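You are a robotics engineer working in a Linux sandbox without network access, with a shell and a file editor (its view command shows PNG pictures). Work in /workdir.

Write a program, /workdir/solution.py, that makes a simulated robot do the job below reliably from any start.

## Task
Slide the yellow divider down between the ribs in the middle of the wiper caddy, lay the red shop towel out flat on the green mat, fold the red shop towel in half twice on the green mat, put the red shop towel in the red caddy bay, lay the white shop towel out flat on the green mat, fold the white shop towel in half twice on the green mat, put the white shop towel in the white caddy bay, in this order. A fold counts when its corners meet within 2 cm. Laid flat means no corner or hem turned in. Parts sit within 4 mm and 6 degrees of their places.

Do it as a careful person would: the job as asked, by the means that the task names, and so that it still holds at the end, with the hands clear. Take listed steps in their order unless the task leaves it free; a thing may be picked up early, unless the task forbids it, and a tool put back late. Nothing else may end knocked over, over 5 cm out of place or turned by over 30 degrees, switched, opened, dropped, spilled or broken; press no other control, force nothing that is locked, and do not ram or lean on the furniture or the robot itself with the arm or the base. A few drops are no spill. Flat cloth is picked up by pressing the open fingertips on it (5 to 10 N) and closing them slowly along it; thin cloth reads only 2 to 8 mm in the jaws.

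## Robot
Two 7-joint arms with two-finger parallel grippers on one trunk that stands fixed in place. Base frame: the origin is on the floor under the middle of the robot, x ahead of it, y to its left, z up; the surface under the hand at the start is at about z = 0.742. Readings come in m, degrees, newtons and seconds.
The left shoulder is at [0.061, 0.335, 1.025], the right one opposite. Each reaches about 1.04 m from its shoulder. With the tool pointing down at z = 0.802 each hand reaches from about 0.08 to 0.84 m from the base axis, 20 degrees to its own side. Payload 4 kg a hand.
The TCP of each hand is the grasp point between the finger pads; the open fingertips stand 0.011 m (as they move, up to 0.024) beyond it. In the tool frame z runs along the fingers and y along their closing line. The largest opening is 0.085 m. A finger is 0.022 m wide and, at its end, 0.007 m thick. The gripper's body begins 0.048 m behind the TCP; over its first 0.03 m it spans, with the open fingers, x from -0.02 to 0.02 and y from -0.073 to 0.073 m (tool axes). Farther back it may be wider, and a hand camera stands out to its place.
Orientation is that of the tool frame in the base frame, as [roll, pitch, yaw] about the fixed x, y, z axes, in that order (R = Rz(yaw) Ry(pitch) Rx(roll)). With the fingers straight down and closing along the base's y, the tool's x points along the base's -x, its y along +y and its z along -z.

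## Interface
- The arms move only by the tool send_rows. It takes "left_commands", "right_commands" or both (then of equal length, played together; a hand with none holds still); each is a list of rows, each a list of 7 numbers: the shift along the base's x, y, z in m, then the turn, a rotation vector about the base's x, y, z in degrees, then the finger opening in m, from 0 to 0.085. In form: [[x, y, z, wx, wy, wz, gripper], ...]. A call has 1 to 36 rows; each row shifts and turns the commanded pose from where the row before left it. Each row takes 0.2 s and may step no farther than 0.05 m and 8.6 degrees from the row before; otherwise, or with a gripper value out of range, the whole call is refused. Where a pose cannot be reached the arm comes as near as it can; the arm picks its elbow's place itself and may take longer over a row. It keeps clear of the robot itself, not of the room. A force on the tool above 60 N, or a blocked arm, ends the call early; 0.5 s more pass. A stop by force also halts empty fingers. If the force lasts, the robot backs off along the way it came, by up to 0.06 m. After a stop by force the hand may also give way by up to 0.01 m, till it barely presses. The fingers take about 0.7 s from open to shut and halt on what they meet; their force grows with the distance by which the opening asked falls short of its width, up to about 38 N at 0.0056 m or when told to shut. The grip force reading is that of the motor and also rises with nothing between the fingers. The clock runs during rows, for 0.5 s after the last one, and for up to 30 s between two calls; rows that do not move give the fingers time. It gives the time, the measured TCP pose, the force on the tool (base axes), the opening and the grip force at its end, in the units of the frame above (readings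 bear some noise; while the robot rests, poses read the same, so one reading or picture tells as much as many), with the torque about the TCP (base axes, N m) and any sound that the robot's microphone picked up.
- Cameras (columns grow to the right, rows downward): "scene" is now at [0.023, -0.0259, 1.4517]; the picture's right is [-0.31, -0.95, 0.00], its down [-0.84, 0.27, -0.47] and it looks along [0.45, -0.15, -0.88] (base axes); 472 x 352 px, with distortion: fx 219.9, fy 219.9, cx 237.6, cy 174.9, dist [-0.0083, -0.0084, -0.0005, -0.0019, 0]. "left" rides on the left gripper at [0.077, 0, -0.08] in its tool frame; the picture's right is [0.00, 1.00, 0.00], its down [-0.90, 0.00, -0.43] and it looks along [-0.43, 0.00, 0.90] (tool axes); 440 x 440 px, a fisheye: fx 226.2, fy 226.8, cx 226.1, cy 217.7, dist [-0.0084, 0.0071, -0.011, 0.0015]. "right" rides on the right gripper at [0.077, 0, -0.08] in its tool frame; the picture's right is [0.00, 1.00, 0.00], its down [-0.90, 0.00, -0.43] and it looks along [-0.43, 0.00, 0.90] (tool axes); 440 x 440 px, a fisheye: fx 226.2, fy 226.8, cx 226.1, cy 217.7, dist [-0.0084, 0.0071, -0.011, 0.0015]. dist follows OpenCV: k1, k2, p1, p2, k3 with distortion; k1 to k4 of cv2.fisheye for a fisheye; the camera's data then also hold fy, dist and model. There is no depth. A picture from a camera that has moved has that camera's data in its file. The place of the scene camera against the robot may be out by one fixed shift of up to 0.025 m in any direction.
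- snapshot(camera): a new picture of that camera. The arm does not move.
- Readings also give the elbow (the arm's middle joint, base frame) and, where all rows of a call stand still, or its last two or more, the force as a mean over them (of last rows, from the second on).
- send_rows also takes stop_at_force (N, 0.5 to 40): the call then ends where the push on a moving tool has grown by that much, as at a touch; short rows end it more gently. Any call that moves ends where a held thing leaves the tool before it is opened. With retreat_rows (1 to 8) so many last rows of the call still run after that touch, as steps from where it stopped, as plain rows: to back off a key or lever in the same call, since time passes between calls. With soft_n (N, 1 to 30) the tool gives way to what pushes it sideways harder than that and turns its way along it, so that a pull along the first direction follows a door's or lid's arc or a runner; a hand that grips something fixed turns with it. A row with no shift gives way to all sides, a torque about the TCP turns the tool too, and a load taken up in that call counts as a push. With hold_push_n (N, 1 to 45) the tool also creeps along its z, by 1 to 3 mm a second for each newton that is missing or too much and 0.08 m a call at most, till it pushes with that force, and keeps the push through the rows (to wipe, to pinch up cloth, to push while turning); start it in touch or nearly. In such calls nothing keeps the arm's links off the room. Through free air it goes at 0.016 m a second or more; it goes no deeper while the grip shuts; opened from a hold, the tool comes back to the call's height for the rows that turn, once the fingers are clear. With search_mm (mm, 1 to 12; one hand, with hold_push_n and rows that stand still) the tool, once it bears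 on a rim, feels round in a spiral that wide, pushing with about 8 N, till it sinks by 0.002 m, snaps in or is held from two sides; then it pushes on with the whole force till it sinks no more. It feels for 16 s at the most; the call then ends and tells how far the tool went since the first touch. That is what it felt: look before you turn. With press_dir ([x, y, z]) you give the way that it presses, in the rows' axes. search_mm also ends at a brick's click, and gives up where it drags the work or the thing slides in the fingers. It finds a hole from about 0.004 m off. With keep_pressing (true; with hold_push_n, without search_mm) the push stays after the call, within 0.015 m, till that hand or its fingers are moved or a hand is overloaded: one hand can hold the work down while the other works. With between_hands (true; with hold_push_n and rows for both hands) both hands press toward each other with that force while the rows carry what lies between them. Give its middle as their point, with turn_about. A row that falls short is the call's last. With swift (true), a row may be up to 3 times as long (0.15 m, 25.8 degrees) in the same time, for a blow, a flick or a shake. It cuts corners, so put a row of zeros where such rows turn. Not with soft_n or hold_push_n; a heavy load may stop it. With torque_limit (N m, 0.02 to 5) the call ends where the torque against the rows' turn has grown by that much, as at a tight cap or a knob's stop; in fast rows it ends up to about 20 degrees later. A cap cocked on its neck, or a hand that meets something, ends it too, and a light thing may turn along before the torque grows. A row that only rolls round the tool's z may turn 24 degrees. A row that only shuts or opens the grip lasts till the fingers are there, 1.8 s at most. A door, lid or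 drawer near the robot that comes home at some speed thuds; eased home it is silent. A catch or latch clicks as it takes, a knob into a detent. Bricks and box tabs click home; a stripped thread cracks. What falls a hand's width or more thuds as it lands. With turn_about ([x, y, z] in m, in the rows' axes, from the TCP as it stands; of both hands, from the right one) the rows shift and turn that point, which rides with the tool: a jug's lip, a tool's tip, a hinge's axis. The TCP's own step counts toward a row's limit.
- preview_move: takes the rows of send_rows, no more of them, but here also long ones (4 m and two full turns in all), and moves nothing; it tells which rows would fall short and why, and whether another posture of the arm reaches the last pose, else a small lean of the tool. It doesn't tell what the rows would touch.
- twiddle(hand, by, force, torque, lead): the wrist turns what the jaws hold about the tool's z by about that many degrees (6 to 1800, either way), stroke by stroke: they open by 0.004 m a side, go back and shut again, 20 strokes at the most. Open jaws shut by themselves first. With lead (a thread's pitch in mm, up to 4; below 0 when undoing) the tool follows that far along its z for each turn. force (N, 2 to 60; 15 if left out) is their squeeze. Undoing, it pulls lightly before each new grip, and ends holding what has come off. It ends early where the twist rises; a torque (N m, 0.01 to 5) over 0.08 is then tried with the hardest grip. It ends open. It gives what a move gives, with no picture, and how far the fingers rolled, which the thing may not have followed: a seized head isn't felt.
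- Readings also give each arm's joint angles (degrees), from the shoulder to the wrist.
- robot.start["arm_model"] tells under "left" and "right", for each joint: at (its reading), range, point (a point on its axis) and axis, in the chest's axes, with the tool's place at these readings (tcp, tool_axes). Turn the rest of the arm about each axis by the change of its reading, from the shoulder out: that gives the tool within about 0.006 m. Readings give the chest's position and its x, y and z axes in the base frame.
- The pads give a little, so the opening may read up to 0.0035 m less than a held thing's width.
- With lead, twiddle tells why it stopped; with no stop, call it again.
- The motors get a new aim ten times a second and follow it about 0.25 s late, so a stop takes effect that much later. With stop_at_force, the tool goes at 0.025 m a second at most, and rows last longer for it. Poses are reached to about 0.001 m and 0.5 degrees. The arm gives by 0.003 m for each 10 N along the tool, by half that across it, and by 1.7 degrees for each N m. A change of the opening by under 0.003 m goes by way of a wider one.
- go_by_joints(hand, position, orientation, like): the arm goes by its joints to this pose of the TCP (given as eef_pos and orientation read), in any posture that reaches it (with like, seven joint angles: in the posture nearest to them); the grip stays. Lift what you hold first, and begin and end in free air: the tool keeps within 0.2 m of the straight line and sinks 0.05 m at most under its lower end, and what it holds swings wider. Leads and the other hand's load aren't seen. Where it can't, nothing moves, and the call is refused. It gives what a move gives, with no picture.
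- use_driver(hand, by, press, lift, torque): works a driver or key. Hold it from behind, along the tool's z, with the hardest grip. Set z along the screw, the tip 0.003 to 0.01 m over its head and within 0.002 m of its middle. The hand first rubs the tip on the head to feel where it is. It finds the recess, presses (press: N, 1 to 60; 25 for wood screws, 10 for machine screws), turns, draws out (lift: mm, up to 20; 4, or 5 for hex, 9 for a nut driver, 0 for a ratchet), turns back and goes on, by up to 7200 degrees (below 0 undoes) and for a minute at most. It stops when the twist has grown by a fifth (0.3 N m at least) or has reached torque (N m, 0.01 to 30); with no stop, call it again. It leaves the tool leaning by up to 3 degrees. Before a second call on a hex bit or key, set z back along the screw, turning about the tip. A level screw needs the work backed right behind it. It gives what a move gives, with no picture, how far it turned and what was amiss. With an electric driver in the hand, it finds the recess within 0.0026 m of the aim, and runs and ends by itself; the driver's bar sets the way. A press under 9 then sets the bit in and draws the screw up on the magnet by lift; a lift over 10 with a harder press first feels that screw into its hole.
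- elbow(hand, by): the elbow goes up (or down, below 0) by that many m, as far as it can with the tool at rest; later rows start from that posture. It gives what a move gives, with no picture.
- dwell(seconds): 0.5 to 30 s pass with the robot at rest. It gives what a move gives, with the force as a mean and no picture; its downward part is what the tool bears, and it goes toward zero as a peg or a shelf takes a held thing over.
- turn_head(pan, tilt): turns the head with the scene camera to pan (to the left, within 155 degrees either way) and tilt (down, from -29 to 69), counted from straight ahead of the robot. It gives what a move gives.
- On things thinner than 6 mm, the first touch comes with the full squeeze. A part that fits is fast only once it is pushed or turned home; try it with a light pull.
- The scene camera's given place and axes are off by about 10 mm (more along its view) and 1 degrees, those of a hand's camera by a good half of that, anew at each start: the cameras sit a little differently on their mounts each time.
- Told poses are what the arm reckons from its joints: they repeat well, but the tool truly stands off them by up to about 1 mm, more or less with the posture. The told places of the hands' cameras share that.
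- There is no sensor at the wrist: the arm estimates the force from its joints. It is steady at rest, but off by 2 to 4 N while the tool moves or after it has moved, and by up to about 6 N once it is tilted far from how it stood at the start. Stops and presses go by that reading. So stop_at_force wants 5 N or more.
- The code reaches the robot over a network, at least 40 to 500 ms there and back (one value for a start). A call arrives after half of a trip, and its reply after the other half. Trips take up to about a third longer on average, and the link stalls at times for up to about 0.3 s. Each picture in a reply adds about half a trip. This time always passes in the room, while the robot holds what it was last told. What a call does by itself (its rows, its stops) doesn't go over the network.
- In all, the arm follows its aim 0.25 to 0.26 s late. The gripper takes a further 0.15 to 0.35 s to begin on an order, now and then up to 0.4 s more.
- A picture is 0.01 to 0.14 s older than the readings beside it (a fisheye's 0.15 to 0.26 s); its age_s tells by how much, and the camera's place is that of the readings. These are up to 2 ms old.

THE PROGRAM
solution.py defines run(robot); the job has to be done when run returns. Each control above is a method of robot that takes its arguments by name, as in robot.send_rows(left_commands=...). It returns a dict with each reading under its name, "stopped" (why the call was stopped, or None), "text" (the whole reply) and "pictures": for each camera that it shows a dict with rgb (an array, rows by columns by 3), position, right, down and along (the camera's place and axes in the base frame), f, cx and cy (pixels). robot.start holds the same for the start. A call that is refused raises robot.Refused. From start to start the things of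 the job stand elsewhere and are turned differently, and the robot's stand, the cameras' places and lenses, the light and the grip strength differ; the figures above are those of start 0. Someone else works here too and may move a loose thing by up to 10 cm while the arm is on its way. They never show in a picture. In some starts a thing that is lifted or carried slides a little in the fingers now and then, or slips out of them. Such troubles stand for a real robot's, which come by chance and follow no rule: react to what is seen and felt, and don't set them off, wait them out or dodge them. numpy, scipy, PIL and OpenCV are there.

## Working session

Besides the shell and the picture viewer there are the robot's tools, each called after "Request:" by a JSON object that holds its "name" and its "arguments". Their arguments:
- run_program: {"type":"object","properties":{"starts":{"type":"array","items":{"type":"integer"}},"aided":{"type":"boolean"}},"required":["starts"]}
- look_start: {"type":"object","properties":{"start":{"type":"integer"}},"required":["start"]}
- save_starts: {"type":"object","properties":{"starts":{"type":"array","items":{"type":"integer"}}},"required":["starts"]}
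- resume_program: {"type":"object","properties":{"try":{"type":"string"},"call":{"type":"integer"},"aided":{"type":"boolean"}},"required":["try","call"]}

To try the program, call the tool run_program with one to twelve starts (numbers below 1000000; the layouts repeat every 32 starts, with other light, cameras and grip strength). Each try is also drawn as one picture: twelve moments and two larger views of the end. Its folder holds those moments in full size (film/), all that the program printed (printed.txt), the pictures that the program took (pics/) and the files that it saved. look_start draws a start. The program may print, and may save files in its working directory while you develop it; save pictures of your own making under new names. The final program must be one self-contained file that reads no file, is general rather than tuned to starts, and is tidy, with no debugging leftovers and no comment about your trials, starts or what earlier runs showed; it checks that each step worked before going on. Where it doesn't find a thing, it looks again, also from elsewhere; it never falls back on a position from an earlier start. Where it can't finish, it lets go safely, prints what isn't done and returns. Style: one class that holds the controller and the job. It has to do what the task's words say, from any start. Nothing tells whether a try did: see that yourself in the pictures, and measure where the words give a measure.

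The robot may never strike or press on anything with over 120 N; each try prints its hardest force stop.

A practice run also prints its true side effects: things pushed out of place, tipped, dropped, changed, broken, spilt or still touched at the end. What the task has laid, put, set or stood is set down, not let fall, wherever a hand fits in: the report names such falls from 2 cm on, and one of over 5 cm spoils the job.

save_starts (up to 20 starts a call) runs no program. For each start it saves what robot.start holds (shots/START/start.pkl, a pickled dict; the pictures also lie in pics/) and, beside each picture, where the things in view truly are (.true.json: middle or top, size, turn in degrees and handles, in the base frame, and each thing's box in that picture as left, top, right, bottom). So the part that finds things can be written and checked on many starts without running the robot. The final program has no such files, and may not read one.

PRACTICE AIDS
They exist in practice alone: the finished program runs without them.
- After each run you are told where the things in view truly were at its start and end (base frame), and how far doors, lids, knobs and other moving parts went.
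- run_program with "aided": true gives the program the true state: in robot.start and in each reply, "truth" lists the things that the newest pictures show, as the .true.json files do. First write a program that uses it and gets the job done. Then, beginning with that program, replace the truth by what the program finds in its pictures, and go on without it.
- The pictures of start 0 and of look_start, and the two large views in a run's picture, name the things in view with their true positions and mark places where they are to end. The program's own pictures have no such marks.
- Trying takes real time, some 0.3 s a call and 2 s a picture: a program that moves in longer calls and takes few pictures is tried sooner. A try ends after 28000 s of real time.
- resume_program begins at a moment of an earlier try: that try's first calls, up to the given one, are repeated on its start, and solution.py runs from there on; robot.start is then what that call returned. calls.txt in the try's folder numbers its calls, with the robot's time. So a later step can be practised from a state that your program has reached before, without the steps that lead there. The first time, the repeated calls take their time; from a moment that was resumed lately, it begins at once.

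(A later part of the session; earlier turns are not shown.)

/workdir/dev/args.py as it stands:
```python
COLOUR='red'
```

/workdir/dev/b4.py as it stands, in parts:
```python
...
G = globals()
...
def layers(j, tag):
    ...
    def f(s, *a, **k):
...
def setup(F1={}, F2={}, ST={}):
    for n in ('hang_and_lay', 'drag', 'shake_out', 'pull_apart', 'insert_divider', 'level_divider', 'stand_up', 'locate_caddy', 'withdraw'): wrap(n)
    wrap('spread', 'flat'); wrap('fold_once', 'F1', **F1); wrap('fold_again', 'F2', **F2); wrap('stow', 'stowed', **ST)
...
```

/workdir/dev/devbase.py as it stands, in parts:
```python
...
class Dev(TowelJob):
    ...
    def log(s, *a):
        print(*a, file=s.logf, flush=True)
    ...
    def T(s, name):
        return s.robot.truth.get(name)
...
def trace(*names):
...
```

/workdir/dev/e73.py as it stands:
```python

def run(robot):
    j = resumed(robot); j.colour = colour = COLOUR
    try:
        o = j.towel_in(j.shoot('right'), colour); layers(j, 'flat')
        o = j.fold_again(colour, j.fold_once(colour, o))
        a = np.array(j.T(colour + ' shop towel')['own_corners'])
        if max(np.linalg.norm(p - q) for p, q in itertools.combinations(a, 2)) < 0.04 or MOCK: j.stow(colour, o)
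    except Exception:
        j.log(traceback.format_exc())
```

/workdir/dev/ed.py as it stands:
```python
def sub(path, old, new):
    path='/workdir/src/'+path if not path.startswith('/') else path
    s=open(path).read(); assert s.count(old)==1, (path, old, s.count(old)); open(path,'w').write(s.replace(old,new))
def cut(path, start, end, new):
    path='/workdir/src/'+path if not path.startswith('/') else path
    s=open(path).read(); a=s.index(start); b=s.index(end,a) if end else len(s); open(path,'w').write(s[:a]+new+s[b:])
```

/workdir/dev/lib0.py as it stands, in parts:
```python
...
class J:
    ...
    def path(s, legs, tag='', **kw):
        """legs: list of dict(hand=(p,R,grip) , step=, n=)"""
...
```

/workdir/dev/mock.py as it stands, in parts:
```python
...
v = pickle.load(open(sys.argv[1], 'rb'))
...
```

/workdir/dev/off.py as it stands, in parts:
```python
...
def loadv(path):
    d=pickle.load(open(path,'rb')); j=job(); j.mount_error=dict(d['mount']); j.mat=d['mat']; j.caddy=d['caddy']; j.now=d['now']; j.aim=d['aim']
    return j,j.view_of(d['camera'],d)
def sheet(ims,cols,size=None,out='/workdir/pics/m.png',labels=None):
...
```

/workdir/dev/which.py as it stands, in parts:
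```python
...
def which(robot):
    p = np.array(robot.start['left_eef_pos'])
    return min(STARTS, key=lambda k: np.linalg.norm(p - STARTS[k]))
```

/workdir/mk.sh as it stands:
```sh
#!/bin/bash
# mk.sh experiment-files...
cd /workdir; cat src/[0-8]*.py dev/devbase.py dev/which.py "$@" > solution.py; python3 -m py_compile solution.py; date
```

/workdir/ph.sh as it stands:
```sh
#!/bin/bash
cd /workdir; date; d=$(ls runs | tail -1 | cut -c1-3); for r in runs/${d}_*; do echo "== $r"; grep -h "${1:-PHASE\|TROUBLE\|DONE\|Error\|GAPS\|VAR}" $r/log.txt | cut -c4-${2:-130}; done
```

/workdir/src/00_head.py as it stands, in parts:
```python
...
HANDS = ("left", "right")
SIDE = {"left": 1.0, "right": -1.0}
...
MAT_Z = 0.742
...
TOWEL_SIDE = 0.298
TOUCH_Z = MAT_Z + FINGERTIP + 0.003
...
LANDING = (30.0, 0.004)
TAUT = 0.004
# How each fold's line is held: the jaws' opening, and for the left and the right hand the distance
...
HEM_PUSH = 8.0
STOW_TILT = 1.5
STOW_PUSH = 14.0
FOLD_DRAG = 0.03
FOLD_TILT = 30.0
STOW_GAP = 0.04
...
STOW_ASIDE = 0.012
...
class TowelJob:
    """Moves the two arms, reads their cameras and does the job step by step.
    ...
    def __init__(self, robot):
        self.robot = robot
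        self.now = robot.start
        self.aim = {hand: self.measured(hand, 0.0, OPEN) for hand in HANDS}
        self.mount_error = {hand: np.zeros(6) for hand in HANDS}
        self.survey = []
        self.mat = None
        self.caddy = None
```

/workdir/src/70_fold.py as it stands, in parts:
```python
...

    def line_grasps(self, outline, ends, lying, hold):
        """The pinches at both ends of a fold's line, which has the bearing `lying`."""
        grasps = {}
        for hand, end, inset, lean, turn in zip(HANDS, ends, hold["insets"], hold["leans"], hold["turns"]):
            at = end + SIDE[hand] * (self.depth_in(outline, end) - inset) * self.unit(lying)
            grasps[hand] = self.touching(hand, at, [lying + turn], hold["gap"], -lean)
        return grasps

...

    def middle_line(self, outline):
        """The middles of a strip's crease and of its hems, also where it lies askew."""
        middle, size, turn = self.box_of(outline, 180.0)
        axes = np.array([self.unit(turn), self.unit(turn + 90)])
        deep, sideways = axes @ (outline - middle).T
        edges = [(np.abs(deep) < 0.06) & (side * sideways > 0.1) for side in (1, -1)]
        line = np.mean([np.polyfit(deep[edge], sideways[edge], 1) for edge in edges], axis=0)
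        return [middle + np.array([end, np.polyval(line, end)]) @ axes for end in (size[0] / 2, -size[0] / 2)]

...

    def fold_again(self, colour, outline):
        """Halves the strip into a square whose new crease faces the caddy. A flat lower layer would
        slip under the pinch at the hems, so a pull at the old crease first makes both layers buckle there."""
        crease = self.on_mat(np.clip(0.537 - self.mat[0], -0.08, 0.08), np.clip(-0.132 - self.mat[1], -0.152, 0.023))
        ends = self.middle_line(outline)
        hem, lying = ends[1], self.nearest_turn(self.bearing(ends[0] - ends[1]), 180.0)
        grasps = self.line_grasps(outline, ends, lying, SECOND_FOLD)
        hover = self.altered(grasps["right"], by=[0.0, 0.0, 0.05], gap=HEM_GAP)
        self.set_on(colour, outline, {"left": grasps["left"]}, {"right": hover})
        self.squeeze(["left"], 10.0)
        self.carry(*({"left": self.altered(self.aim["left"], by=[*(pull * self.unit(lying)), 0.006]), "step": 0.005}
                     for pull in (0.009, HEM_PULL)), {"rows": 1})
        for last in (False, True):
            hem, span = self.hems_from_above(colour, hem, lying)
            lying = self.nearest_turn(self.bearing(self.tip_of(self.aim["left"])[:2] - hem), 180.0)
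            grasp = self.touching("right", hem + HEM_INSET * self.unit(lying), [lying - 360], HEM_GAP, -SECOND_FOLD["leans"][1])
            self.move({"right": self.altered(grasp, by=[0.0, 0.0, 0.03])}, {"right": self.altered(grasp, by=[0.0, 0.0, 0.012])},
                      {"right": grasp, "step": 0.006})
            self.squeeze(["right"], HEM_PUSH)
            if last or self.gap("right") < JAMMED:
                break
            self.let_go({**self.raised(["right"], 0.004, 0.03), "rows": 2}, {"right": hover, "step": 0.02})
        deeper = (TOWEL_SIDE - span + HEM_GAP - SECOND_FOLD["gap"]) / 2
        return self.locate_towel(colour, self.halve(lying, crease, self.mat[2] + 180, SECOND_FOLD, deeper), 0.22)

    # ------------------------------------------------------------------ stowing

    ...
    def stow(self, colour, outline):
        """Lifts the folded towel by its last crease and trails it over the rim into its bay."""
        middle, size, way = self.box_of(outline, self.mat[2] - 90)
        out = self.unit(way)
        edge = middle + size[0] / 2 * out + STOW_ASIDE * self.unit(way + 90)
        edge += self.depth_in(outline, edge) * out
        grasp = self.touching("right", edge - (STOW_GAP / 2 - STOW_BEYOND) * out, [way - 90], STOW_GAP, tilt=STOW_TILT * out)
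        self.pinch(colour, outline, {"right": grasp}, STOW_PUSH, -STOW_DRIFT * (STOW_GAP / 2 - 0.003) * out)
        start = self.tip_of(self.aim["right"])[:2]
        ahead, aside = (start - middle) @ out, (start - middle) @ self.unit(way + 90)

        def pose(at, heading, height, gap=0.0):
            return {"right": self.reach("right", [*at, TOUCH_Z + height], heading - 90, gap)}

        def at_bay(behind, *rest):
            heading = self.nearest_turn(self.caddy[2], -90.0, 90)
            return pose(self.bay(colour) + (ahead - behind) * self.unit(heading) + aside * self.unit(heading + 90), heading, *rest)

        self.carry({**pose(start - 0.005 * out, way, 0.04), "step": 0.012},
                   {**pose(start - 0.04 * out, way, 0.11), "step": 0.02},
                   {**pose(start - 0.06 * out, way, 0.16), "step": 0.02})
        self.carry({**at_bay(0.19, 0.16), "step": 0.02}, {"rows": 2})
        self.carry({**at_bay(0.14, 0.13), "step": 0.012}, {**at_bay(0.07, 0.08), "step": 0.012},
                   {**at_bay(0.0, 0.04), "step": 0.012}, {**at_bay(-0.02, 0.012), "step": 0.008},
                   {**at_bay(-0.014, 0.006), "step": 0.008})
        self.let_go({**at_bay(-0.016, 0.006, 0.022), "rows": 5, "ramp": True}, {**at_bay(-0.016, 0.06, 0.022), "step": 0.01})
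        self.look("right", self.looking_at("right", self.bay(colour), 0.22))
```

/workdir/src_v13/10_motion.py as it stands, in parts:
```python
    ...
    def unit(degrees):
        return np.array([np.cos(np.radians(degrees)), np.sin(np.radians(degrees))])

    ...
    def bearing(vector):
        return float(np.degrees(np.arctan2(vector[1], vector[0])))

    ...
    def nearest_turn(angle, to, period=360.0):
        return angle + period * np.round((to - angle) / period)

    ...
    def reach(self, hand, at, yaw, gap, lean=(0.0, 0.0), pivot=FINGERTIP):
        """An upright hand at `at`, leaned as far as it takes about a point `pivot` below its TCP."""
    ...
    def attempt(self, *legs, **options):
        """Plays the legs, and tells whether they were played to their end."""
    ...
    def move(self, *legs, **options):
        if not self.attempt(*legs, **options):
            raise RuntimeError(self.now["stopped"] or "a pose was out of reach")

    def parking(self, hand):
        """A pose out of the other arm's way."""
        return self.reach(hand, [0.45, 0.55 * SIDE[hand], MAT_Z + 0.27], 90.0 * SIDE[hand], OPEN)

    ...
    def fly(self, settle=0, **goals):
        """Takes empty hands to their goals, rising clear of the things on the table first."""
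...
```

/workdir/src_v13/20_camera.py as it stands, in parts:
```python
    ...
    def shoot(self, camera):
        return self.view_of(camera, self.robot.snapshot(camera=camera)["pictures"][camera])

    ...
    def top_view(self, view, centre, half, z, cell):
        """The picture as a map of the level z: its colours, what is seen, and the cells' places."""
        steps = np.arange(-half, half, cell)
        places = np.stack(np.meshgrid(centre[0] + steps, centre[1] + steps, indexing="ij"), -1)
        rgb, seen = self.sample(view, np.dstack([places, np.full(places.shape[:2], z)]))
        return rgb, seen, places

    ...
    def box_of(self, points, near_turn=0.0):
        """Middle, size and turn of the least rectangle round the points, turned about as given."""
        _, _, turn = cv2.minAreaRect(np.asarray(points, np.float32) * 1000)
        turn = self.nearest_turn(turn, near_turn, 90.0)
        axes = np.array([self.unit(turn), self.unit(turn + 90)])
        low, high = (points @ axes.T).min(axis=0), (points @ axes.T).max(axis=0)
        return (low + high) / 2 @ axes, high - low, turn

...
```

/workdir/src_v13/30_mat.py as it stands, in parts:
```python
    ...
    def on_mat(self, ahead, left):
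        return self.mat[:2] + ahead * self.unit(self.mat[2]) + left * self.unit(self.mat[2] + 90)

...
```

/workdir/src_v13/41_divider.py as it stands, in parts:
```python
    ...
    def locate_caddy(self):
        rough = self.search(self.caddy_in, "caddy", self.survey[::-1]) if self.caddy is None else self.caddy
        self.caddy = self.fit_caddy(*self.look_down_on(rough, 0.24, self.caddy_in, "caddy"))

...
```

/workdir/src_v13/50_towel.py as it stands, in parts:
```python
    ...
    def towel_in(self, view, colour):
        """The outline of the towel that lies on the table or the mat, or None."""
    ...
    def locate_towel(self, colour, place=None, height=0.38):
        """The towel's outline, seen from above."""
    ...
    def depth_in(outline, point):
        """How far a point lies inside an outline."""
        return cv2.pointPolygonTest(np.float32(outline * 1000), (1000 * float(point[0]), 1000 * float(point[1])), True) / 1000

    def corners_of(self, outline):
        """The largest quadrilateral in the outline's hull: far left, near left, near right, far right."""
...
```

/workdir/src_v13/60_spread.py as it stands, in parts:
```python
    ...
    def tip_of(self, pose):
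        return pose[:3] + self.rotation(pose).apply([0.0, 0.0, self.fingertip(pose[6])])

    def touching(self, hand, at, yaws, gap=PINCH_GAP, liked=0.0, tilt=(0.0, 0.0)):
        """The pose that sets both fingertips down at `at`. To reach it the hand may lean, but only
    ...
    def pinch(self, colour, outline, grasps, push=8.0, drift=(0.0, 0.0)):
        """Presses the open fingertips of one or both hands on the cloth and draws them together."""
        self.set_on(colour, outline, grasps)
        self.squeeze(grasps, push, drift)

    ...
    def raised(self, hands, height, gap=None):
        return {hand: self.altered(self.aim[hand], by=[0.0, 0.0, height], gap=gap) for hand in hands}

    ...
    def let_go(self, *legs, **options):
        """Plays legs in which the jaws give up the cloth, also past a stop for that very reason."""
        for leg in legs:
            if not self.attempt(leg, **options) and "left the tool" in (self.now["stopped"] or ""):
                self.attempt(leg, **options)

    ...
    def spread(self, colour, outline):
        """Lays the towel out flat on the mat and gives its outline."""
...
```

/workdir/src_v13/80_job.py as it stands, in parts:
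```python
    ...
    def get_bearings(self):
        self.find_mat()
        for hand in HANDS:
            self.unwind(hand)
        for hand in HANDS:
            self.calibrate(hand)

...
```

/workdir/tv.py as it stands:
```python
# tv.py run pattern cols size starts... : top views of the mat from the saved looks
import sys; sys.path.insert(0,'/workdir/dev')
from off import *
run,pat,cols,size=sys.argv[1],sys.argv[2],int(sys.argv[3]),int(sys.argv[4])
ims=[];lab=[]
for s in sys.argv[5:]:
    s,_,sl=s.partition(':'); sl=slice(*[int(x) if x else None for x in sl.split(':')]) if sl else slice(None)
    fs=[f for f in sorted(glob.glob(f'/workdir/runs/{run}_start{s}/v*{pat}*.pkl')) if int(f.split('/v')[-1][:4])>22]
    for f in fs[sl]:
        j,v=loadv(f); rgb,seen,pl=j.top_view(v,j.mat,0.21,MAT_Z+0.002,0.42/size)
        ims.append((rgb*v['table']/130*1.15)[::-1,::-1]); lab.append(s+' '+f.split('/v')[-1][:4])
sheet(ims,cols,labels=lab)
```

```bash
cd /workdir; cat dev/bow.py; ls runs | tail -40 | tr '\n' ' '; timeout 200 python3 dev/bow.py 087 2>&1 | tail -40
```

```text
import sys; sys.path.insert(0,'/workdir/dev')
from off import *
import re
ims=[];lab=[]
for d in sorted(glob.glob('runs/083*')+glob.glob('runs/087*')):
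    for l in open(d+'/log.txt'):
        m=re.match(r'\[(\d+)\] shoot (\w+) look',l)
        if m: n=m
        if 'PHASE flat' in l:
            c=l.split()[2]
            j,v=loadv(glob.glob(d+'/v%04d_*look.pkl'%int(n.group(1)))[0]); o=j.towel_in(v,c)
            a=np.array(v['truth'][c+' shop towel']['own_corners']); m=a.mean(axis=0); order=list(np.argsort(np.arctan2(a[:,1]-m[1],a[:,0]-m[0])))
            cs=j.corners_of(o); out=[]
            for k in range(4):
                p,q=cs[k],cs[(k+1)%4]
                out.append([round(1000*j.depth_in(o,p+s*(q-p))) for s in (0.15,0.33,0.5,0.67,0.85)])
            dg=1000*(np.linalg.norm(cs[0]-cs[2])-np.linalg.norm(cs[1]-cs[3])); a=a[order]
            print(d[5:].ljust(12),c.ljust(5),''.join(map(str,order)),'left,near,right,far',out,'diag %.0f true %.0f'%(dg,1000*(np.linalg.norm(a[0]-a[2])-np.linalg.norm(a[1]-a[3]))))
            if c=='white' or (d[5:8]=='087' and len(ims)<8):
                half=0.18; cell=0.001
                rgb,seen,pl=j.top_view(v,m,half,MAT_Z+0.002,cell)
                im=np.ascontiguousarray(np.clip(rgb[::-1,::-1]*(1.3 if c=='red' else 0.85),0,255).astype(np.uint8)); size=im.shape[0]
                def px(p): return (int(round(size-1-(p[1]-m[1]+half)/cell)),int(round(size-1-(p[0]-m[0]+half)/cell)))
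                for p in a: cv2.circle(im,px(p),2,(0,0,255),-1)
                ims.append(im); lab.append(d[5:])
sheet(ims,4,labels=lab)
082_start1 083_start0 083_start1 083_start14 083_start15 083_start18 083_start2 083_start21 083_start23 083_start3 083_start6 083_start8 083_start9 084_start1 085_start1 086_start0 086_start1 086_start14 086_start15 086_start18 086_start2 086_start21 086_start23 086_start3 086_start6 086_start7 086_start9 087_start0 087_start1 087_start14 087_start15 087_start18 087_start2 087_start21 087_start23 087_start3 087_start6 087_start7 087_start9 088_start1 083_start0   red   1230 left,near,right,far [[-9, -8, -4, -3, 0], [-6, -10, -7, -7, -2], [1, 4, 8, 6, 2], [1, 4, 11, 8, 5]] diag -3 true -4
083_start0   white 0123 left,near,right,far [[-6, -1, 6, 3, 3], [-2, -4, 2, 3, 1], [2, -1, -3, -4, -1], [-1, 1, 6, 6, 5]] diag -5 true -5
083_start1   red   1230 left,near,right,far [[-2, -8, -6, -6, -3], [-5, -10, -8, -8, -2], [-1, 1, 3, 2, -1], [3, 5, 9, 8, 4]] diag 12 true 11
083_start1   white 0123 left,near,right,far [[-1, 2, 8, 4, 4], [-3, -7, -6, -6, -4], [-3, -10, -9, -8, -2], [1, 1, 5, 3, 1]] diag -8 true -8
083_start14  red   1230 left,near,right,far [[-2, -5, -3, -3, 0], [-4, -9, -7, -7, -2], [1, 3, 8, 6, 0], [4, 7, 11, 9, 6]] diag -5 true -7
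083_start15  red   1230 left,near,right,far [[-4, -9, -6, -5, -1], [-5, -10, -7, -7, -2], [2, 5, 8, 2, -5], [2, 4, 9, 6, 3]] diag -6 true -4
083_start15  white 0123 left,near,right,far [[-1, 2, 8, 4, 3], [-5, -8, -6, -5, -4], [-3, -10, -10, -9, -4], [-2, 0, 6, 4, 2]] diag -7 true -3
083_start18  red   1230 left,near,right,far [[-3, -7, -5, -4, -2], [-5, -10, -7, -8, -2], [0, 1, 5, 2, -1], [0, 1, 7, 4, 3]] diag 11 true 9
083_start2   red   1230 left,near,right,far [[0, -3, -1, -1, 0], [-3, -7, -5, -5, -1], [-1, 1, 4, 3, 3], [1, 5, 9, 5, 1]] diag -9 true -11
083_start21  red   1230 left,near,right,far [[-2, -4, -1, -1, 1], [-6, -10, -7, -7, -2], [1, 3, 9, 8, 5], [0, 1, 6, 5, 3]] diag -9 true -13
083_start23  red   1230 left,near,right,far [[-2, -5, -3, -3, 0], [-4, -9, -7, -9, -5], [4, 5, 9, 6, 2], [1, 4, 9, 5, 2]] diag -7 true -7
083_start3   red   1230 left,near,right,far [[-3, -8, -7, -7, -2], [-5, -9, -7, -7, 0], [0, 0, 3, 3, 1], [-2, 1, 6, 4, 3]] diag 10 true 7
083_start6   red   1230 left,near,right,far [[-3, -3, -1, -1, 1], [-4, -9, -6, -6, -1], [1, 4, 8, 8, 2], [3, 7, 11, 7, 1]] diag -11 true -15
083_start9   red   1230 left,near,right,far [[-5, -9, -7, -6, -4], [-4, -10, -8, -9, -3], [0, 2, 6, 5, 2], [1, 2, 7, 4, 1]] diag 12 true 10
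083_start9   white 0123 left,near,right,far [[2, 3, 9, 6, 2], [-4, -6, -4, -3, -1], [-4, -9, -9, -9, -2], [0, 2, 5, 4, 2]] diag 8 true 11
087_start0   red   1230 left,near,right,far [[1, -5, -3, -2, 1], [-4, -9, -6, -6, -1], [1, 5, 9, 6, 4], [0, 3, 7, 4, 1]] diag -9 true -9
087_start1   red   1230 left,near,right,far [[-1, -4, -2, -4, -2], [-5, -9, -6, -7, -1], [0, 3, 7, 6, 6], [0, -2, -1, -2, 0]] diag 4 true 3
087_start15  red   1230 left,near,right,far [[-2, -3, 0, 0, 1], [-4, -4, -4, -7, -1], [-2, -2, 2, 0, -4], [6, 7, 11, 6, 1]] diag -1 true -5
087_start18  red   1230 left,near,right,far [[-2, -7, -5, -4, -2], [-4, -9, -7, -7, -1], [0, 0, 5, 3, -1], [1, 3, 8, 5, 2]] diag 10 true 7
087_start2   red   1230 left,near,right,far [[-3, -4, -2, -1, 0], [-3, -8, -6, -7, -3], [1, 4, 8, 5, 4], [4, 9, 12, 6, 0]] diag -5 true -5
087_start21  red   1230 left,near,right,far [[-2, -4, -1, -1, -4], [-4, -7, -4, -3, 2], [0, 1, 3, 2, 0], [1, 2, 8, 4, 1]] diag -10 true -13
087_start23  red   1230 left,near,right,far [[-4, -6, -3, -1, 0], [-6, -11, -8, -8, -3], [1, 3, 8, 7, 4], [0, 2, 6, 2, 1]] diag -9 true -14
087_start3   red   1230 left,near,right,far [[-5, -9, -6, -6, -1], [-3, -8, -5, -6, -2], [2, 6, 10, 7, 2], [5, 7, 12, 8, 3]] diag 2 true -0
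087_start6   red   1230 left,near,right,far [[-3, -6, -4, -4, -2], [-7, -12, -10, -10, -5], [3, 6, 10, 9, 1], [5, 8, 13, 9, 2]] diag -12 true -12
087_start7   red   1230 left,near,right,far [[-6, -8, -5, -5, 0], [-4, -9, -6, -6, 0], [0, 4, 9, 9, 5], [3, 7, 12, 8, 4]] diag -9 true -8
087_start9   red   1230 left,near,right,far [[-5, -6, -5, -4, 0], [-5, -10, -7, -8, -3], [1, 5, 8, 6, 3], [-1, 1, 8, 6, 0]] diag -8 true -7
```

```bash
cd /workdir; ./ph.sh 'PHASE\|TROUBLE\|VAR' 140 | head -150; ls -d src_v*
```

```text
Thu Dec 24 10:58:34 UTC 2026
== runs/088_start1
PHASE flat red t 0 sides [302. 294. 292. 300.] diag [426. 414.] z [1. 1. 1. 4.] top 0.75 open 0.99
src_v1
src_v10
src_v11
src_v12
src_v13
src_v2
src_v3
src_v4
src_v5
src_v6
src_v7
src_v8
src_v9
```

```bash
cd /workdir; cp -r src src_v14; cat dev/ed.py; python3 - <<'E'
import sys; sys.path.insert(0,'dev')
from ed import *
cut('70_fold.py','    def line_grasps','    # ------------------------------------------------------------------ stowing','''    def line_grasps(self, outline, ends, insets, hold):
        """The pinches at both ends of a fold's line, this far inside the outline."""
        lying, grasps = self.nearest_turn(self.bearing(ends[0] - ends[1]), 135.0), {}
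        for hand, end, inset, lean, turn in zip(HANDS, ends, insets, hold["leans"], hold["turns"]):
            at = end + SIDE[hand] * (self.depth_in(outline, end) - inset) * self.unit(lying)
            grasps[hand] = self.touching(hand, at, [lying + turn], hold["gap"], -lean)
        return grasps

    def halve(self, lying, crease, along, way, hold):
        """Lifts the towel by the line between both hands, at the bearing `lying`, till its halves hang
        together. Trails them over the mat, to the left of that line (way 1) or to its right (way -1),
        so that it lands at `crease` with the bearing `along`. Gives the folded towel's middle."""
        tips = [self.tip_of(self.aim[hand])[:2] for hand in HANDS]
        start, half = np.mean(tips, axis=0), np.linalg.norm(tips[0] - tips[1]) / 2 + hold["taut"]
        pleat = hold["gap"] / 2
        drop, drag = TOWEL_SIDE / 2 - pleat, hold["drag"]

        def poses(middle, line, height, tilt=0.0, gap=0.0):
            return {hand: self.reach(hand, [*(middle + SIDE[hand] * half * self.unit(line)), TOUCH_Z + height + 0.0002 * lean],
                                     line + turn, gap, way * tilt * self.unit(line + 90) + SIDE[hand] * lean * self.unit(line))
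                    for hand, lean, turn in zip(HANDS, hold["leans"], hold["turns"])}

        def trailing(behind, height, gap=0.0):
            return poses(crease - way * (behind + pleat) * self.unit(along + 90), along, height, FOLD_TILT, gap)

        self.attempt({**poses(start, lying, 0.04), "step": 0.012}, {**poses(start, lying, drop + 0.015), "step": 0.02})
        self.carry({**trailing(drag + drop + 0.08, drop + 0.025), "step": 0.025}, {"rows": 3})
        self.carry({**trailing(drag + drop + 0.01, drop - 0.01), "step": 0.015},
                   {**trailing(drag / 2 + drop / 2 + 0.015, drop / 2 + 0.003), "step": 0.015}, {**trailing(0.045, 0.025), "step": 0.015},
                   {**trailing(0.015, 0.012), "step": 0.012}, {**trailing(0.0, 0.006), "step": 0.01})
        self.let_go({**trailing(0.0, 0.009, 0.021), "rows": 3, "ramp": True}, {**trailing(-0.028, 0.042, 0.021), "step": 0.01})
        self.move(self.raised(HANDS, 0.07))
        self.fly(left=self.parking("left"))
        return crease - way * TOWEL_SIDE / 4 * self.unit(along + 90)

    def fold_once(self, colour, outline):
        """Halves the flat towel into a strip that runs from left to right. The hem that bulges more
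        goes underneath, so that it shows in the middle and can be pinched there for the next fold."""
        far_left, near_left, near_right, far_right = self.corners_of(outline)
        bulge = self.depth_in(outline, (near_left + near_right) / 2) - self.depth_in(outline, (far_left + far_right) / 2)
        self.hem_side = 1 if bulge > 0.003 else -1
        middle = np.clip(0.52 - self.mat[0], -0.08, 0.08)
        crease = self.on_mat(middle - self.hem_side * TOWEL_SIDE / 4, np.clip(-0.04 - self.mat[1], -0.02, 0.02))
        share = 0.5 + FIRST_SHIFT / TOWEL_SIDE
        ends = near_left + share * (far_left - near_left), near_right + share * (far_right - near_right)
        self.pinch(colour, outline, self.line_grasps(outline, ends, (SIDE_INSET, SIDE_INSET), FIRST_FOLD))
        place = self.halve(self.bearing(ends[0] - ends[1]), crease, self.mat[2] + 90, self.hem_side, FIRST_FOLD)
        return self.locate_towel(colour, place, 0.3)

    def middle_line(self, outline):
        """The middles of a strip's near and far edge, also where it lies askew, and the bearing across it."""
        middle, size, turn = self.box_of(outline, 180.0)
        axes = np.array([self.unit(turn), self.unit(turn + 90)])
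        deep, sideways = axes @ (outline - middle).T
        edges = [(np.abs(deep) < 0.06) & (side * sideways > 0.1) for side in (1, -1)]
        line = np.mean([np.polyfit(deep[edge], sideways[edge], 1) for edge in edges], axis=0)
        crease = (self.hem_side * deep > 0.05) & (np.abs(sideways) < 0.13)
        across = turn - np.degrees(np.polyfit(sideways[crease], deep[crease], 1)[0])
        return [middle + np.array([end, np.polyval(line, end)]) @ axes for end in (size[0] / 2, -size[0] / 2)], across

    def fold_again(self, colour, outline):
        """Halves the strip into a square whose new crease faces the caddy."""
        crease = self.on_mat(np.clip(0.537 - self.mat[0], -0.08, 0.08), np.clip(-0.132 - self.mat[1], -0.152, 0.023))
        ends, across = self.middle_line(outline)
        lying = self.nearest_turn(self.bearing(ends[0] - ends[1]), 180.0)
        self.pinch(colour, outline, self.line_grasps(outline, ends, (CREASE_INSET, HEM_INSET)[::self.hem_side], SECOND_FOLD))
        place = self.halve(lying + STRAIGHTEN * (across - lying), crease, self.mat[2] + 180, 1, SECOND_FOLD)
        return self.locate_towel(colour, place, 0.22)

''')
sub('70_fold.py','STOW_ASIDE * self.unit(way + 90)','self.hem_side * STOW_ASIDE * self.unit(way + 90)')
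cut('00_head.py','TAUT = 0.004','STOW_TILT','''# How each fold's line is held: the jaws' opening, the left and the right hand's lean away from
# the other and turn against the line, how far each draws it out, and how far the hems are dragged.
FIRST_FOLD = {"gap": 0.045, "leans": (0.0, 0.0), "turns": (0.0, -180.0), "taut": 0.004, "drag": 0.03}
SECOND_FOLD = {"gap": 0.043, "leans": (18.0, 6.0), "turns": (-180.0, -360.0), "taut": 0.002, "drag": 0.05}
FIRST_SHIFT = 0.002
SIDE_INSET = 0.014
HEM_INSET = 0.011
CREASE_INSET = 0.018
STRAIGHTEN = 1.5
''')
sub('00_head.py','FOLD_DRAG = 0.03\n','')
sub('00_head.py','        self.caddy = None\n','        self.caddy = None\n        self.hem_side = -1\n')
E
sed -n 25,55p src/00_head.py
cat > dev/b7.py <<'E'

LIMIT = 200
def note(s, tag, cam='right'):
    s.shoot(cam); layers(s, tag)
def carry(s, *legs):
    who, up = [f.function for f in inspect.stack(0)[1:3]]
    second = who == 'halve' and up == 'fold_again'
    if who == 'stow' and len(legs) == 3: note(s, 'taken')
    TowelJob.carry(s, *legs)
    if who == 'stow': note(s, {3: 'lifted', 2: 'hung'}.get(len(legs), 'in'))
    if second and len(legs) == 2: note(s, 'hanging')
Dev.carry = carry
def squeeze(s, *a, **k):
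    TowelJob.squeeze(s, *a, **k)
    if inspect.stack(0)[2].function == 'fold_again': note(s, 'pinched')
Dev.squeeze = squeeze
trace('middle_line')
setup()
def run(robot):
    j = Dev(robot); k = BATCH.index(which(robot)) if which(robot) in BATCH else 0; colour = j.colour = 'red'
    picked = {name: v[(k // every) % len(v)] for name, (every, v) in VARY.items()}; G.update(picked); j.log('   VAR', picked)
    try:
        j.get_bearings(); j.locate_caddy()
        o = j.spread(colour, j.locate_towel(colour))
        for step in (j.fold_once, j.fold_again):
            o = step(colour, o)
        a = np.array(j.T(colour + ' shop towel')['own_corners'])
        if STOW and max(np.linalg.norm(p - q) for p, q in itertools.combinations(a, 2)) < 0.06: j.stow(colour, o)
    except Exception:
        j.log(traceback.format_exc())
STOW = True
E
cat dev/mock.py | head -80
echo "MOCK=True" > /tmp/m.py; ./mk.sh dev/state.py dev/b4.py dev/b7.py dev/e73.py dev/args.py /tmp/m.py && python3 dev/mock.py runs/070_start1/v0078* | tail -40
```

```text
def sub(path, old, new):
    path='/workdir/src/'+path if not path.startswith('/') else path
    s=open(path).read(); assert s.count(old)==1, (path, old, s.count(old)); open(path,'w').write(s.replace(old,new))
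def cut(path, start, end, new):
    path='/workdir/src/'+path if not path.startswith('/') else path
    s=open(path).read(); a=s.index(start); b=s.index(end,a) if end else len(s); open(path,'w').write(s[:a]+new+s[b:])

# The things (m).
MAT_Z = 0.742
TABLE_Z = MAT_Z - 0.002
TRAVEL_Z = MAT_Z + 0.13
MAT_SIZE = np.array([0.365, 0.4])
TOWEL_SIDE = 0.298
TOUCH_Z = MAT_Z + FINGERTIP + 0.003
PINCH_GAP = 0.045
TAIL = 0.014
LANDING = (30.0, 0.004)
# How each fold's line is held: the jaws' opening, the left and the right hand's lean away from
# the other and turn against the line, how far each draws it out, and how far the hems are dragged.
FIRST_FOLD = {"gap": 0.045, "leans": (0.0, 0.0), "turns": (0.0, -180.0), "taut": 0.004, "drag": 0.03}
SECOND_FOLD = {"gap": 0.043, "leans": (18.0, 6.0), "turns": (-180.0, -360.0), "taut": 0.002, "drag": 0.05}
FIRST_SHIFT = 0.002
SIDE_INSET = 0.014
HEM_INSET = 0.011
CREASE_INSET = 0.018
STRAIGHTEN = 1.5
STOW_TILT = 1.5
STOW_PUSH = 14.0
FOLD_TILT = 30.0
STOW_GAP = 0.04
STOW_BEYOND = 0.007
STOW_ASIDE = 0.012
STOW_DRIFT = 1.1
SQUEEZE_STEP = 0.005
DIVIDER_SIZE = np.array([0.194, 0.006, 0.06])
DIVIDER_CORNERS = np.array(list(itertools.product((-0.5, 0.5), repeat=3))) * DIVIDER_SIZE
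# How freely a fit shifts (m) and turns (degrees) the divider on its length, thickness and height.
"""Smoke test: python3 dev/mock.py view.pkl  (plays solution.py against a robot that follows its rows and always shows that picture)"""
import sys, pickle, os, copy, numpy as np
from scipy.spatial.transform import Rotation as R
v = pickle.load(open(sys.argv[1], 'rb'))
class Mock:
    class Refused(Exception): pass
    def __init__(s):
        s.now = copy.deepcopy(v['now']); s.now.update(text='', stopped=None, truth=list(v['truth'].values())); s.start = s.reply()
    def reply(s, **k): return dict(copy.deepcopy(s.now), **k)
    def send_rows(s, **k):
        for h in ('left', 'right'):
            rows = k.get(h + '_commands', [])
            assert len(rows) <= 36
            for r in rows:
                assert np.linalg.norm(r[:3]) <= 0.05 and np.linalg.norm(r[3:6]) <= 8.6 and 0 <= r[6] <= 0.085, r
                s.now[h + '_eef_pos'] = list(np.add(s.now[h + '_eef_pos'], r[:3]))
                s.now[h + '_orientation'] = list((R.from_rotvec(r[3:6], degrees=True) * R.from_euler('xyz', s.now[h + '_orientation'], degrees=True)).as_euler('xyz', degrees=True))
                s.now[h + '_finger_gap'] = max(r[6], 0.003); s.now[h + '_grasp_force'] = 30.0 if r[6] < 0.004 else 0.0
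        s.now['t'] += 0.5 + 0.2 * max(len(k.get(h + '_commands', [])) for h in ('left', 'right'))
        return s.reply()
    def snapshot(s, camera): return s.reply(pictures={camera: {k: v[k] for k in ('rgb', 'position', 'right', 'down', 'along', 'f', 'fy', 'cx', 'cy', 'dist', 'model')}})
    def dwell(s, **k): return s.reply()
    def go_by_joints(s, hand, position, orientation, like):
        s.now[hand + '_eef_pos'], s.now[hand + '_orientation'] = position, orientation
        return s.reply()
ns = {}; src = open('/workdir/solution.py').read(); os.makedirs('/tmp/mock', exist_ok=True); os.chdir('/tmp/mock')
exec(compile(src, 'solution.py', 'exec'), ns)
m = Mock(); ns['run'](m); print('mock time', round(m.now['t'] - v['now']['t']))
if os.path.exists('log.txt'): os.system("grep -A12 Traceback log.txt | cut -c1-160; grep -c PHASE log.txt; rm -f *")
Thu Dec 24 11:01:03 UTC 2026
10
mock time 88
```

```bash
cd /workdir; ./mk.sh dev/state.py dev/b4.py dev/b7.py dev/e73.py dev/args.py; echo "MOCK=False" >> solution.py; cat dev/state.py | cut -c1-200 | head -20
```

```text
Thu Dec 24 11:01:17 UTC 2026


def resumed(robot):
    j = Dev(robot); j.resume()
    j.mat, j.caddy = np.array([0.48137, -0.08934, 0.26825]), np.array([0.5198, -0.42376, 0.2878])
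    j.mount_error = {'left': np.array([0.0018, 0.00039, -0.00903, 0.00513, 0.00766, 0.00911]), 'right': np.array([0.00362, -0.00266, -0.00306, 0.00247, 0.0065, -0.00264])}
    return j
```

Request:
{"name": "resume_program", "arguments": {"try": "070_start1", "call": 78, "aided": true}}

```text
start 1: the program ran to its end; ended at 249 s after 31 calls; force stops 0; side effects: none; picture: runs/089_start1/film.png
truly, at the start (base frame, m): yellow divider middle [0.764, -0.128, 0.774], turned -91.0 degrees; red shop towel middle [0.404, 0.232, 0.754], its own corners [[0.333, 0.3, 0.747], [0.352, 0.215, 0.766], [0.497, 0.167, 0.741], [0.465, 0.313, 0.741]], 27% lying open; green mat top [0.483, -0.09, 0.742], turned -90.0 degrees; red caddy bay top [0.62, -0.425, 0.744], turned -90.0 degrees; white shop towel middle [0.653, 0.291, 0.751], its own corners [[0.562, 0.201, 0.741], [0.713, 0.191, 0.741], [0.751, 0.347, 0.741], [0.627, 0.369, 0.76]], 33% lying open; white caddy bay top [0.42, -0.425, 0.744], turned -90.0 degrees; wiper caddy middle [0.52, -0.425, 0.762], turned -90.0 degrees; divider rest middle [0.764, -0.128, 0.751], turned -91.0 degrees
truly, at the end (base frame, m): yellow divider middle [0.52, -0.424, 0.774], turned -90.0 degrees; red shop towel middle [0.579, -0.032, 0.748], its own corners [[0.453, 0.017, 0.743], [0.462, 0.01, 0.743], [0.63, 0.076, 0.743], [0.672, 0.068, 0.742]], 35% lying open; green mat top [0.483, -0.09, 0.742], turned -90.0 degrees; red caddy bay top [0.62, -0.425, 0.744], turned -90.0 degrees; white shop towel middle [0.653, 0.291, 0.751], its own corners [[0.562, 0.201, 0.741], [0.713, 0.191, 0.741], [0.751, 0.347, 0.741], [0.627, 0.37, 0.76]], 33% lying open; white caddy bay top [0.42, -0.425, 0.744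], turned -90.0 degrees; divider rest middle [0.764, -0.128, 0.751], turned -91.0 degrees; wiper caddy middle [0.52, -0.425, 0.762], turned -90.0 degrees
```

```bash
cd /workdir; d=$(ls runs | tail -1); cut -c1-230 runs/$d/log.txt; ls runs/$d
```

```text
[1] shoot right run
   PHASE flat red t 0 sides [302. 294. 292. 300.] diag [426. 414.] z [1. 1. 1. 4.] top 0.75 open 0.99
   DO fold_once t 0
[2] t=181.2 fly<set_on | l16 [0.4903, 0.0599, 0.8259] F=[1.6, 1.0, -0.6] gap=45.2 g=0.2 j7=38 | r16 [0.5071, -0.2068, 0.8264] F=[-0.4, 1.2, 1.3] gap=45.2 g=0.1 j7=53
[3] shoot left still_there
[4] t=183.2 set_on<pinch | l6 [0.4903, 0.0605, 0.7658] F=[-0.7, -0.6, -1.1] gap=45.2 g=0.1 j7=36 | r6 [0.5068, -0.2072, 0.7658] F=[1.0, -0.1, 2.5] gap=45.2 g=0.1 j7=50
[5] t=188.3 squeeze<squeeze | l13 [0.4918, 0.0592, 0.7672] F=[-2.1, 0.4, 7.2] gap=2.0 g=43.8 j7=36 | r13 [0.5077, -0.2064, 0.7671] F=[0.1, 0.2, 6.8] gap=2.0 g=43.8 j7=50
[6] t=189.3 let_go<take_hold | l2 [0.4898, 0.0611, 0.7682] F=[-1.2, -0.3, -0.6] gap=2.0 g=44.1 j7=36 | r2 [0.5071, -0.2071, 0.771] F=[0.6, 0.7, 0.6] gap=2.0 g=44.2 j7=50
[7] t=191.9 halve<fold_once | l10 [0.4905, 0.0638, 0.9115] F=[-0.8, -2.5, -1.1] gap=2.0 g=43.9 j7=41 | r10 [0.5069, -0.2097, 0.9104] F=[-1.5, 3.2, 0.2] gap=2.0 g=44.3 j7=59
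[8] t=194.6 carry<carry | l10 [0.3466, 0.0673, 0.9187] F=[1.9, -4.3, 0.7] gap=2.0 g=43.8 j7=47 | r10 [0.3487, -0.2076, 0.9179] F=[-0.9, 4.7, 2.1] gap=2.0 g=44.2 j7=58
[9] t=199.6 carry<carry | l22 [0.5818, 0.0689, 0.7733] F=[-0.3, -3.0, 1.6] gap=2.0 g=43.4 j7=63 | r22 [0.5839, -0.2059, 0.7723] F=[-0.8, 3.7, 2.3] gap=2.0 g=44.0 j7=70
[10] t=200.9 let_go<halve | l3 [0.5825, 0.0696, 0.7761] F=[-1.1, 0.0, 0.1] gap=20.8 g=0.2 j7=63 | r3 [0.5847, -0.2065, 0.7745] F=[-1.4, 0.1, 1.3] gap=20.8 g=0.0 j7=70
[11] t=202.6 let_go<halve | l5 [0.6082, 0.071, 0.8098] F=[0.6, 0.5, -0.3] gap=20.8 g=0.1 j7=64 | r5 [0.6115, -0.2066, 0.8072] F=[-0.1, 1.8, 1.8] gap=20.8 g=0.0 j7=72
[12] t=204.0 halve<fold_once | l2 [0.6085, 0.0707, 0.8794] F=[0.6, 0.8, -0.7] gap=20.8 g=0.0 j7=63 | r2 [0.6121, -0.2069, 0.8774] F=[-0.4, 1.9, 2.1] gap=20.8 g=0.1 j7=73
[13] t=207.4 fly<halve | l13 [0.4492, 0.5507, 1.0133] F=[-1.4, -0.7, 0.0] gap=85.1 g=0.0 j7=110
[14] t=209.6 fly<look | l6 [0.4496, 0.5504, 1.0126] F=[-1.6, -0.1, 0.2] gap=85.1 g=0.1 j7=110 | r6 [0.519, -0.1372, 0.9612] F=[0.0, 0.8, 1.7] gap=84.8 g=0.1 j7=51
[15] shoot right look
   TRUTH seen red [[0.44, 0.088, 0.743], [0.44, -0.212, 0.743], [0.446, -0.216, 0.743], [0.444, 0.077, 0.743]] open 0.52 top 0.754
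   PHASE F1 max 12 x [ -2   4   2  -2] y [-146 -150 143 154] z [  1   1   1   1] at [442 -66] top 0.754 0.52 gap 85.1 84.8
   DO fold_again t 209.6
   >> middle_line(<(443, 2)>) = (([ 0.4356 -0.0649], [ 0.5892 -0.0722]), 180.0103)
[16] t=214.4 fly<set_on | l19 [0.4461, -0.0663, 0.8286] F=[-0.5, 0.6, 1.1] gap=43.2 g=0.1 j7=86 | r19 [0.5656, -0.0716, 0.8276] F=[-1.4, 0.6, 1.2] gap=42.9 g=0.1 j7=-32
[17] shoot left still_there
[18] t=216.4 set_on<pinch | l6 [0.4465, -0.0658, 0.7689] F=[-0.8, 1.0, 1.5] gap=43.2 g=0.0 j7=80 | r6 [0.5659, -0.0714, 0.7673] F=[-0.3, 0.9, 0.6] gap=42.9 g=0.1 j7=-32
[19] t=222.1 squeeze<squeeze | l12 [0.4477, -0.0668, 0.7688] F=[0.8, 1.0, 7.2] gap=1.7 g=43.4 j7=79 | r12 [0.5677, -0.0709, 0.768] F=[1.0, 0.7, 6.6] gap=1.7 g=43.4 j7=-32
[20] t=223.1 let_go<take_hold | l2 [0.4462, -0.0659, 0.7712] F=[0.7, 1.5, 0.4] gap=1.7 g=44.0 j7=80 | r2 [0.566, -0.0715, 0.7696] F=[-0.7, 0.6, 1.3] gap=1.7 g=43.5 j7=-32
[21] shoot right note
   PHASE pinched max 275 x [ -4   2   2  -2] y [-130 -138 130 138] z [  2   1   1   2] at [442 -66] top 0.777 0.45 gap 1.7 1.7
[22] t=226.1 halve<fold_again | l10 [0.4448, -0.0698, 0.9155] F=[-0.4, 0.5, 0.8] gap=1.7 g=44.2 j7=92 | r10 [0.5678, -0.0673, 0.9135] F=[-0.1, 0.8, 2.0] gap=1.7 g=43.9 j7=-28
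[23] t=229.1 carry<carry | l12 [0.4717, 0.135, 0.9224] F=[0.0, 0.6, -0.1] gap=1.7 g=43.7 j7=100 | r12 [0.595, 0.1351, 0.9207] F=[0.9, -0.9, 1.1] gap=1.7 g=43.6 j7=-27
[24] shoot right note
   PHASE hanging max 164 x [-61  78  56 -72] y [ -4 -52  49   6] z [ 27   1  -1  31] at [530 142] top 0.913 0.14 gap 1.7 1.7
[25] t=234.6 carry<carry | l23 [0.473, -0.1226, 0.7757] F=[0.4, 0.4, -0.2] gap=1.7 g=44.2 j7=103 | r23 [0.5961, -0.1227, 0.7745] F=[-0.6, 0.9, 1.7] gap=1.7 g=43.6 j7=2
[26] t=235.8 let_go<halve | l3 [0.4731, -0.1226, 0.78] F=[0.5, -0.1, -1.0] gap=21.1 g=0.0 j7=103 | r3 [0.5964, -0.1229, 0.7775] F=[0.6, 0.5, 1.9] gap=20.8 g=0.1 j7=1
[27] t=237.4 let_go<halve | l5 [0.4731, -0.15, 0.8096] F=[-0.7, 1.1, -0.4] gap=21.1 g=0.0 j7=110 | r5 [0.597, -0.1509, 0.8108] F=[0.6, 1.8, 0.9] gap=20.8 g=0.0 j7=2
[28] t=238.4 halve<fold_again | l2 [0.4742, -0.1502, 0.8806] F=[0.2, -0.8, -1.6] gap=21.1 g=0.1 j7=115 | r2 [0.5964, -0.1509, 0.881] F=[-1.1, 0.1, 1.8] gap=20.8 g=0.0 j7=-1
[29] t=243.5 fly<halve | l17 [0.4505, 0.5498, 1.0111] F=[0.1, -0.1, 1.2] gap=85.1 g=0.0 j7=114
[30] t=248.3 fly<look | l17 [0.4504, 0.5499, 1.0109] F=[0.5, -0.4, -0.7] gap=85.1 g=0.0 j7=114 | r17 [0.537, -0.1269, 0.8822] F=[-0.7, 1.1, 2.0] gap=85.1 g=0.1 j7=48
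[31] shoot right look
   TRUTH seen red [[0.453, 0.017, 0.743], [0.462, 0.01, 0.743], [0.63, 0.076, 0.743], [0.672, 0.068, 0.742]] open 0.35 top 0.78
   PHASE F2 max 225 x [-92  76 118 -101] y [-33  33  25 -26] z [  1   1   0   1] at [554  43] top 0.78 0.35 gap 85.1 85.1
calls.txt
film
film.png
log.txt
pics
printed.txt
solution.py
v0001_right_run.pkl
v0003_left_still_there.pkl
v0015_right_look.pkl
v0017_left_still_there.pkl
v0021_right_note.pkl
v0024_right_note.pkl
v0031_right_look.pkl
```

```bash
cd /workdir; cat dev/off.py dev/tv.py dev/raw.py; cat > dev/sv.py <<'E'
import sys; sys.path.insert(0,'/workdir/dev')
from off import *
# sv.py cols half files... : top views about the towel's middle with true corners
cols, half = int(sys.argv[1]), float(sys.argv[2]); ims=[]; lab=[]
for f in sys.argv[3:]:
    j,v=loadv(f); c='white' if 'white' in f else 'red'
    a=np.array(v['truth'][c+' shop towel']['own_corners']); o=j.towel_in(v,c); m=(o.min(axis=0)+o.max(axis=0))/2 if o is not None else a.mean(axis=0)
    size=1400//cols; cell=2*half/size
    rgb,seen,pl=j.top_view(v,m,half,MAT_Z+0.002,cell)
    im=np.ascontiguousarray(np.clip(rgb[::-1,::-1]*(1.5 if c=='red' else 0.85),0,255).astype(np.uint8)); size=im.shape[0]
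    def px(p): return (int(round(size-1-(p[1]-m[1]+half)/cell)),int(round(size-1-(p[0]-m[0]+half)/cell)))
    for p in a: cv2.circle(im,px(p),2,(0,0,255),-1)
    ims.append(im); lab.append(f.split('/')[1])
sheet(ims,cols,labels=lab)
E
python3 dev/sv.py 2 0.19 runs/089_start1/v0001* runs/089_start1/v0015*
```

```text
"""Offline access to the job class."""
import glob, pickle, sys, numpy as np, cv2
np.set_printoptions(precision=4, suppress=True, linewidth=200)
ns={}
exec(compile(''.join(open(f).read() for f in sorted(glob.glob('/workdir/src/[0-8]*.py'))),'src','exec'),ns)
globals().update({k:v for k,v in ns.items() if not k.startswith('__')})
class R: pass
def job(start=0):
    r=R(); r.start=pickle.load(open(f'/workdir/shots/{start}/start.pkl','rb')); return TowelJob(r)
def loadv(path):
    d=pickle.load(open(path,'rb')); j=job(); j.mount_error=dict(d['mount']); j.mat=d['mat']; j.caddy=d['caddy']; j.now=d['now']; j.aim=d['aim']
    return j,j.view_of(d['camera'],d)
def sheet(ims,cols,size=None,out='/workdir/pics/m.png',labels=None):
    ims=[np.clip(i,0,255).astype(np.uint8) for i in ims]
    if size: ims=[cv2.resize(i,(size,int(size*i.shape[0]/i.shape[1])),interpolation=cv2.INTER_AREA if i.shape[1]>size else cv2.INTER_CUBIC) for i in ims]
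    h=max(i.shape[0] for i in ims); w=max(i.shape[1] for i in ims)
    W=np.zeros((h*((len(ims)+cols-1)//cols),w*cols,3),np.uint8)
    for k,i in enumerate(ims):
        i=np.ascontiguousarray(i)
        if labels: cv2.putText(i,str(labels[k]),(2,12),0,0.42,(255,255,0),1,cv2.LINE_AA)
        W[h*(k//cols):h*(k//cols)+i.shape[0],w*(k%cols):w*(k%cols)+i.shape[1]]=i
    cv2.imwrite(out,W[:,:,::-1])
# tv.py files... : top views with the true corners
import sys; sys.path.insert(0,'/workdir/dev')
from off import *
def tv(f, half=0.17, size=480, colour=None):
    j,v=loadv(f)
    best=None
    for c in ([colour] if colour else ('red','white')):
        t=v['truth'].get(c+' shop towel')
        if t:
            a=np.array(t['own_corners']); d=np.linalg.norm(a.mean(axis=0)[:2]-v['position'][:2])
            if best is None or d<best[0]: best=(d,c,a)
    _,c,a=best
    o=j.towel_in(v,c); m=o.mean(axis=0) if o is not None else a.mean(axis=0)[:2]
    cell=2*half/size
    rgb,seen,pl=j.top_view(v,m,half,MAT_Z+0.003,cell)
    im=np.ascontiguousarray(np.clip(rgb[::-1,::-1]*(1.3 if c=='red' else 0.9),0,255).astype(np.uint8))
    def px(p): return (int(round(size-1-(p[1]-m[1]+half)/cell)),int(round(size-1-(p[0]-m[0]+half)/cell)))
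    for p in a: cv2.circle(im,px(p),2,(0,0,255),-1)
    if o is not None:
        for p in j.corners_of(o): cv2.circle(im,px(p),4,(255,255,0),1)
    return im,j,o,a
if __name__=='__main__':
    ims=[]
    for f in sys.argv[2:]:
        im,j,o,a=tv(f,float(sys.argv[1])); ims.append(im); print(f,(1000*j.corners_of(o)).round().tolist(),(1000*a).round().tolist())
    sheet(ims,min(3,len(ims)))
# raw.py COLS SIZE files... : the raw pictures side by side
import pickle,sys,numpy as np,cv2
from PIL import Image
cols,size=int(sys.argv[1]),int(sys.argv[2]); ims=[]
for f in sys.argv[3:]:
    v=pickle.load(open(f,'rb')); im=cv2.resize(np.ascontiguousarray(v['rgb']),(size,size),interpolation=cv2.INTER_AREA if size<440 else cv2.INTER_CUBIC)
    cv2.putText(im,f.split('start')[-1][:24],(5,15),0,0.5,(255,255,0),1); ims.append(im)
while len(ims)%cols: ims.append(ims[0]*0)
Image.fromarray(np.vstack([np.hstack(ims[i:i+cols]) for i in range(0,len(ims),cols)])).save('/workdir/pics/m.png')
```

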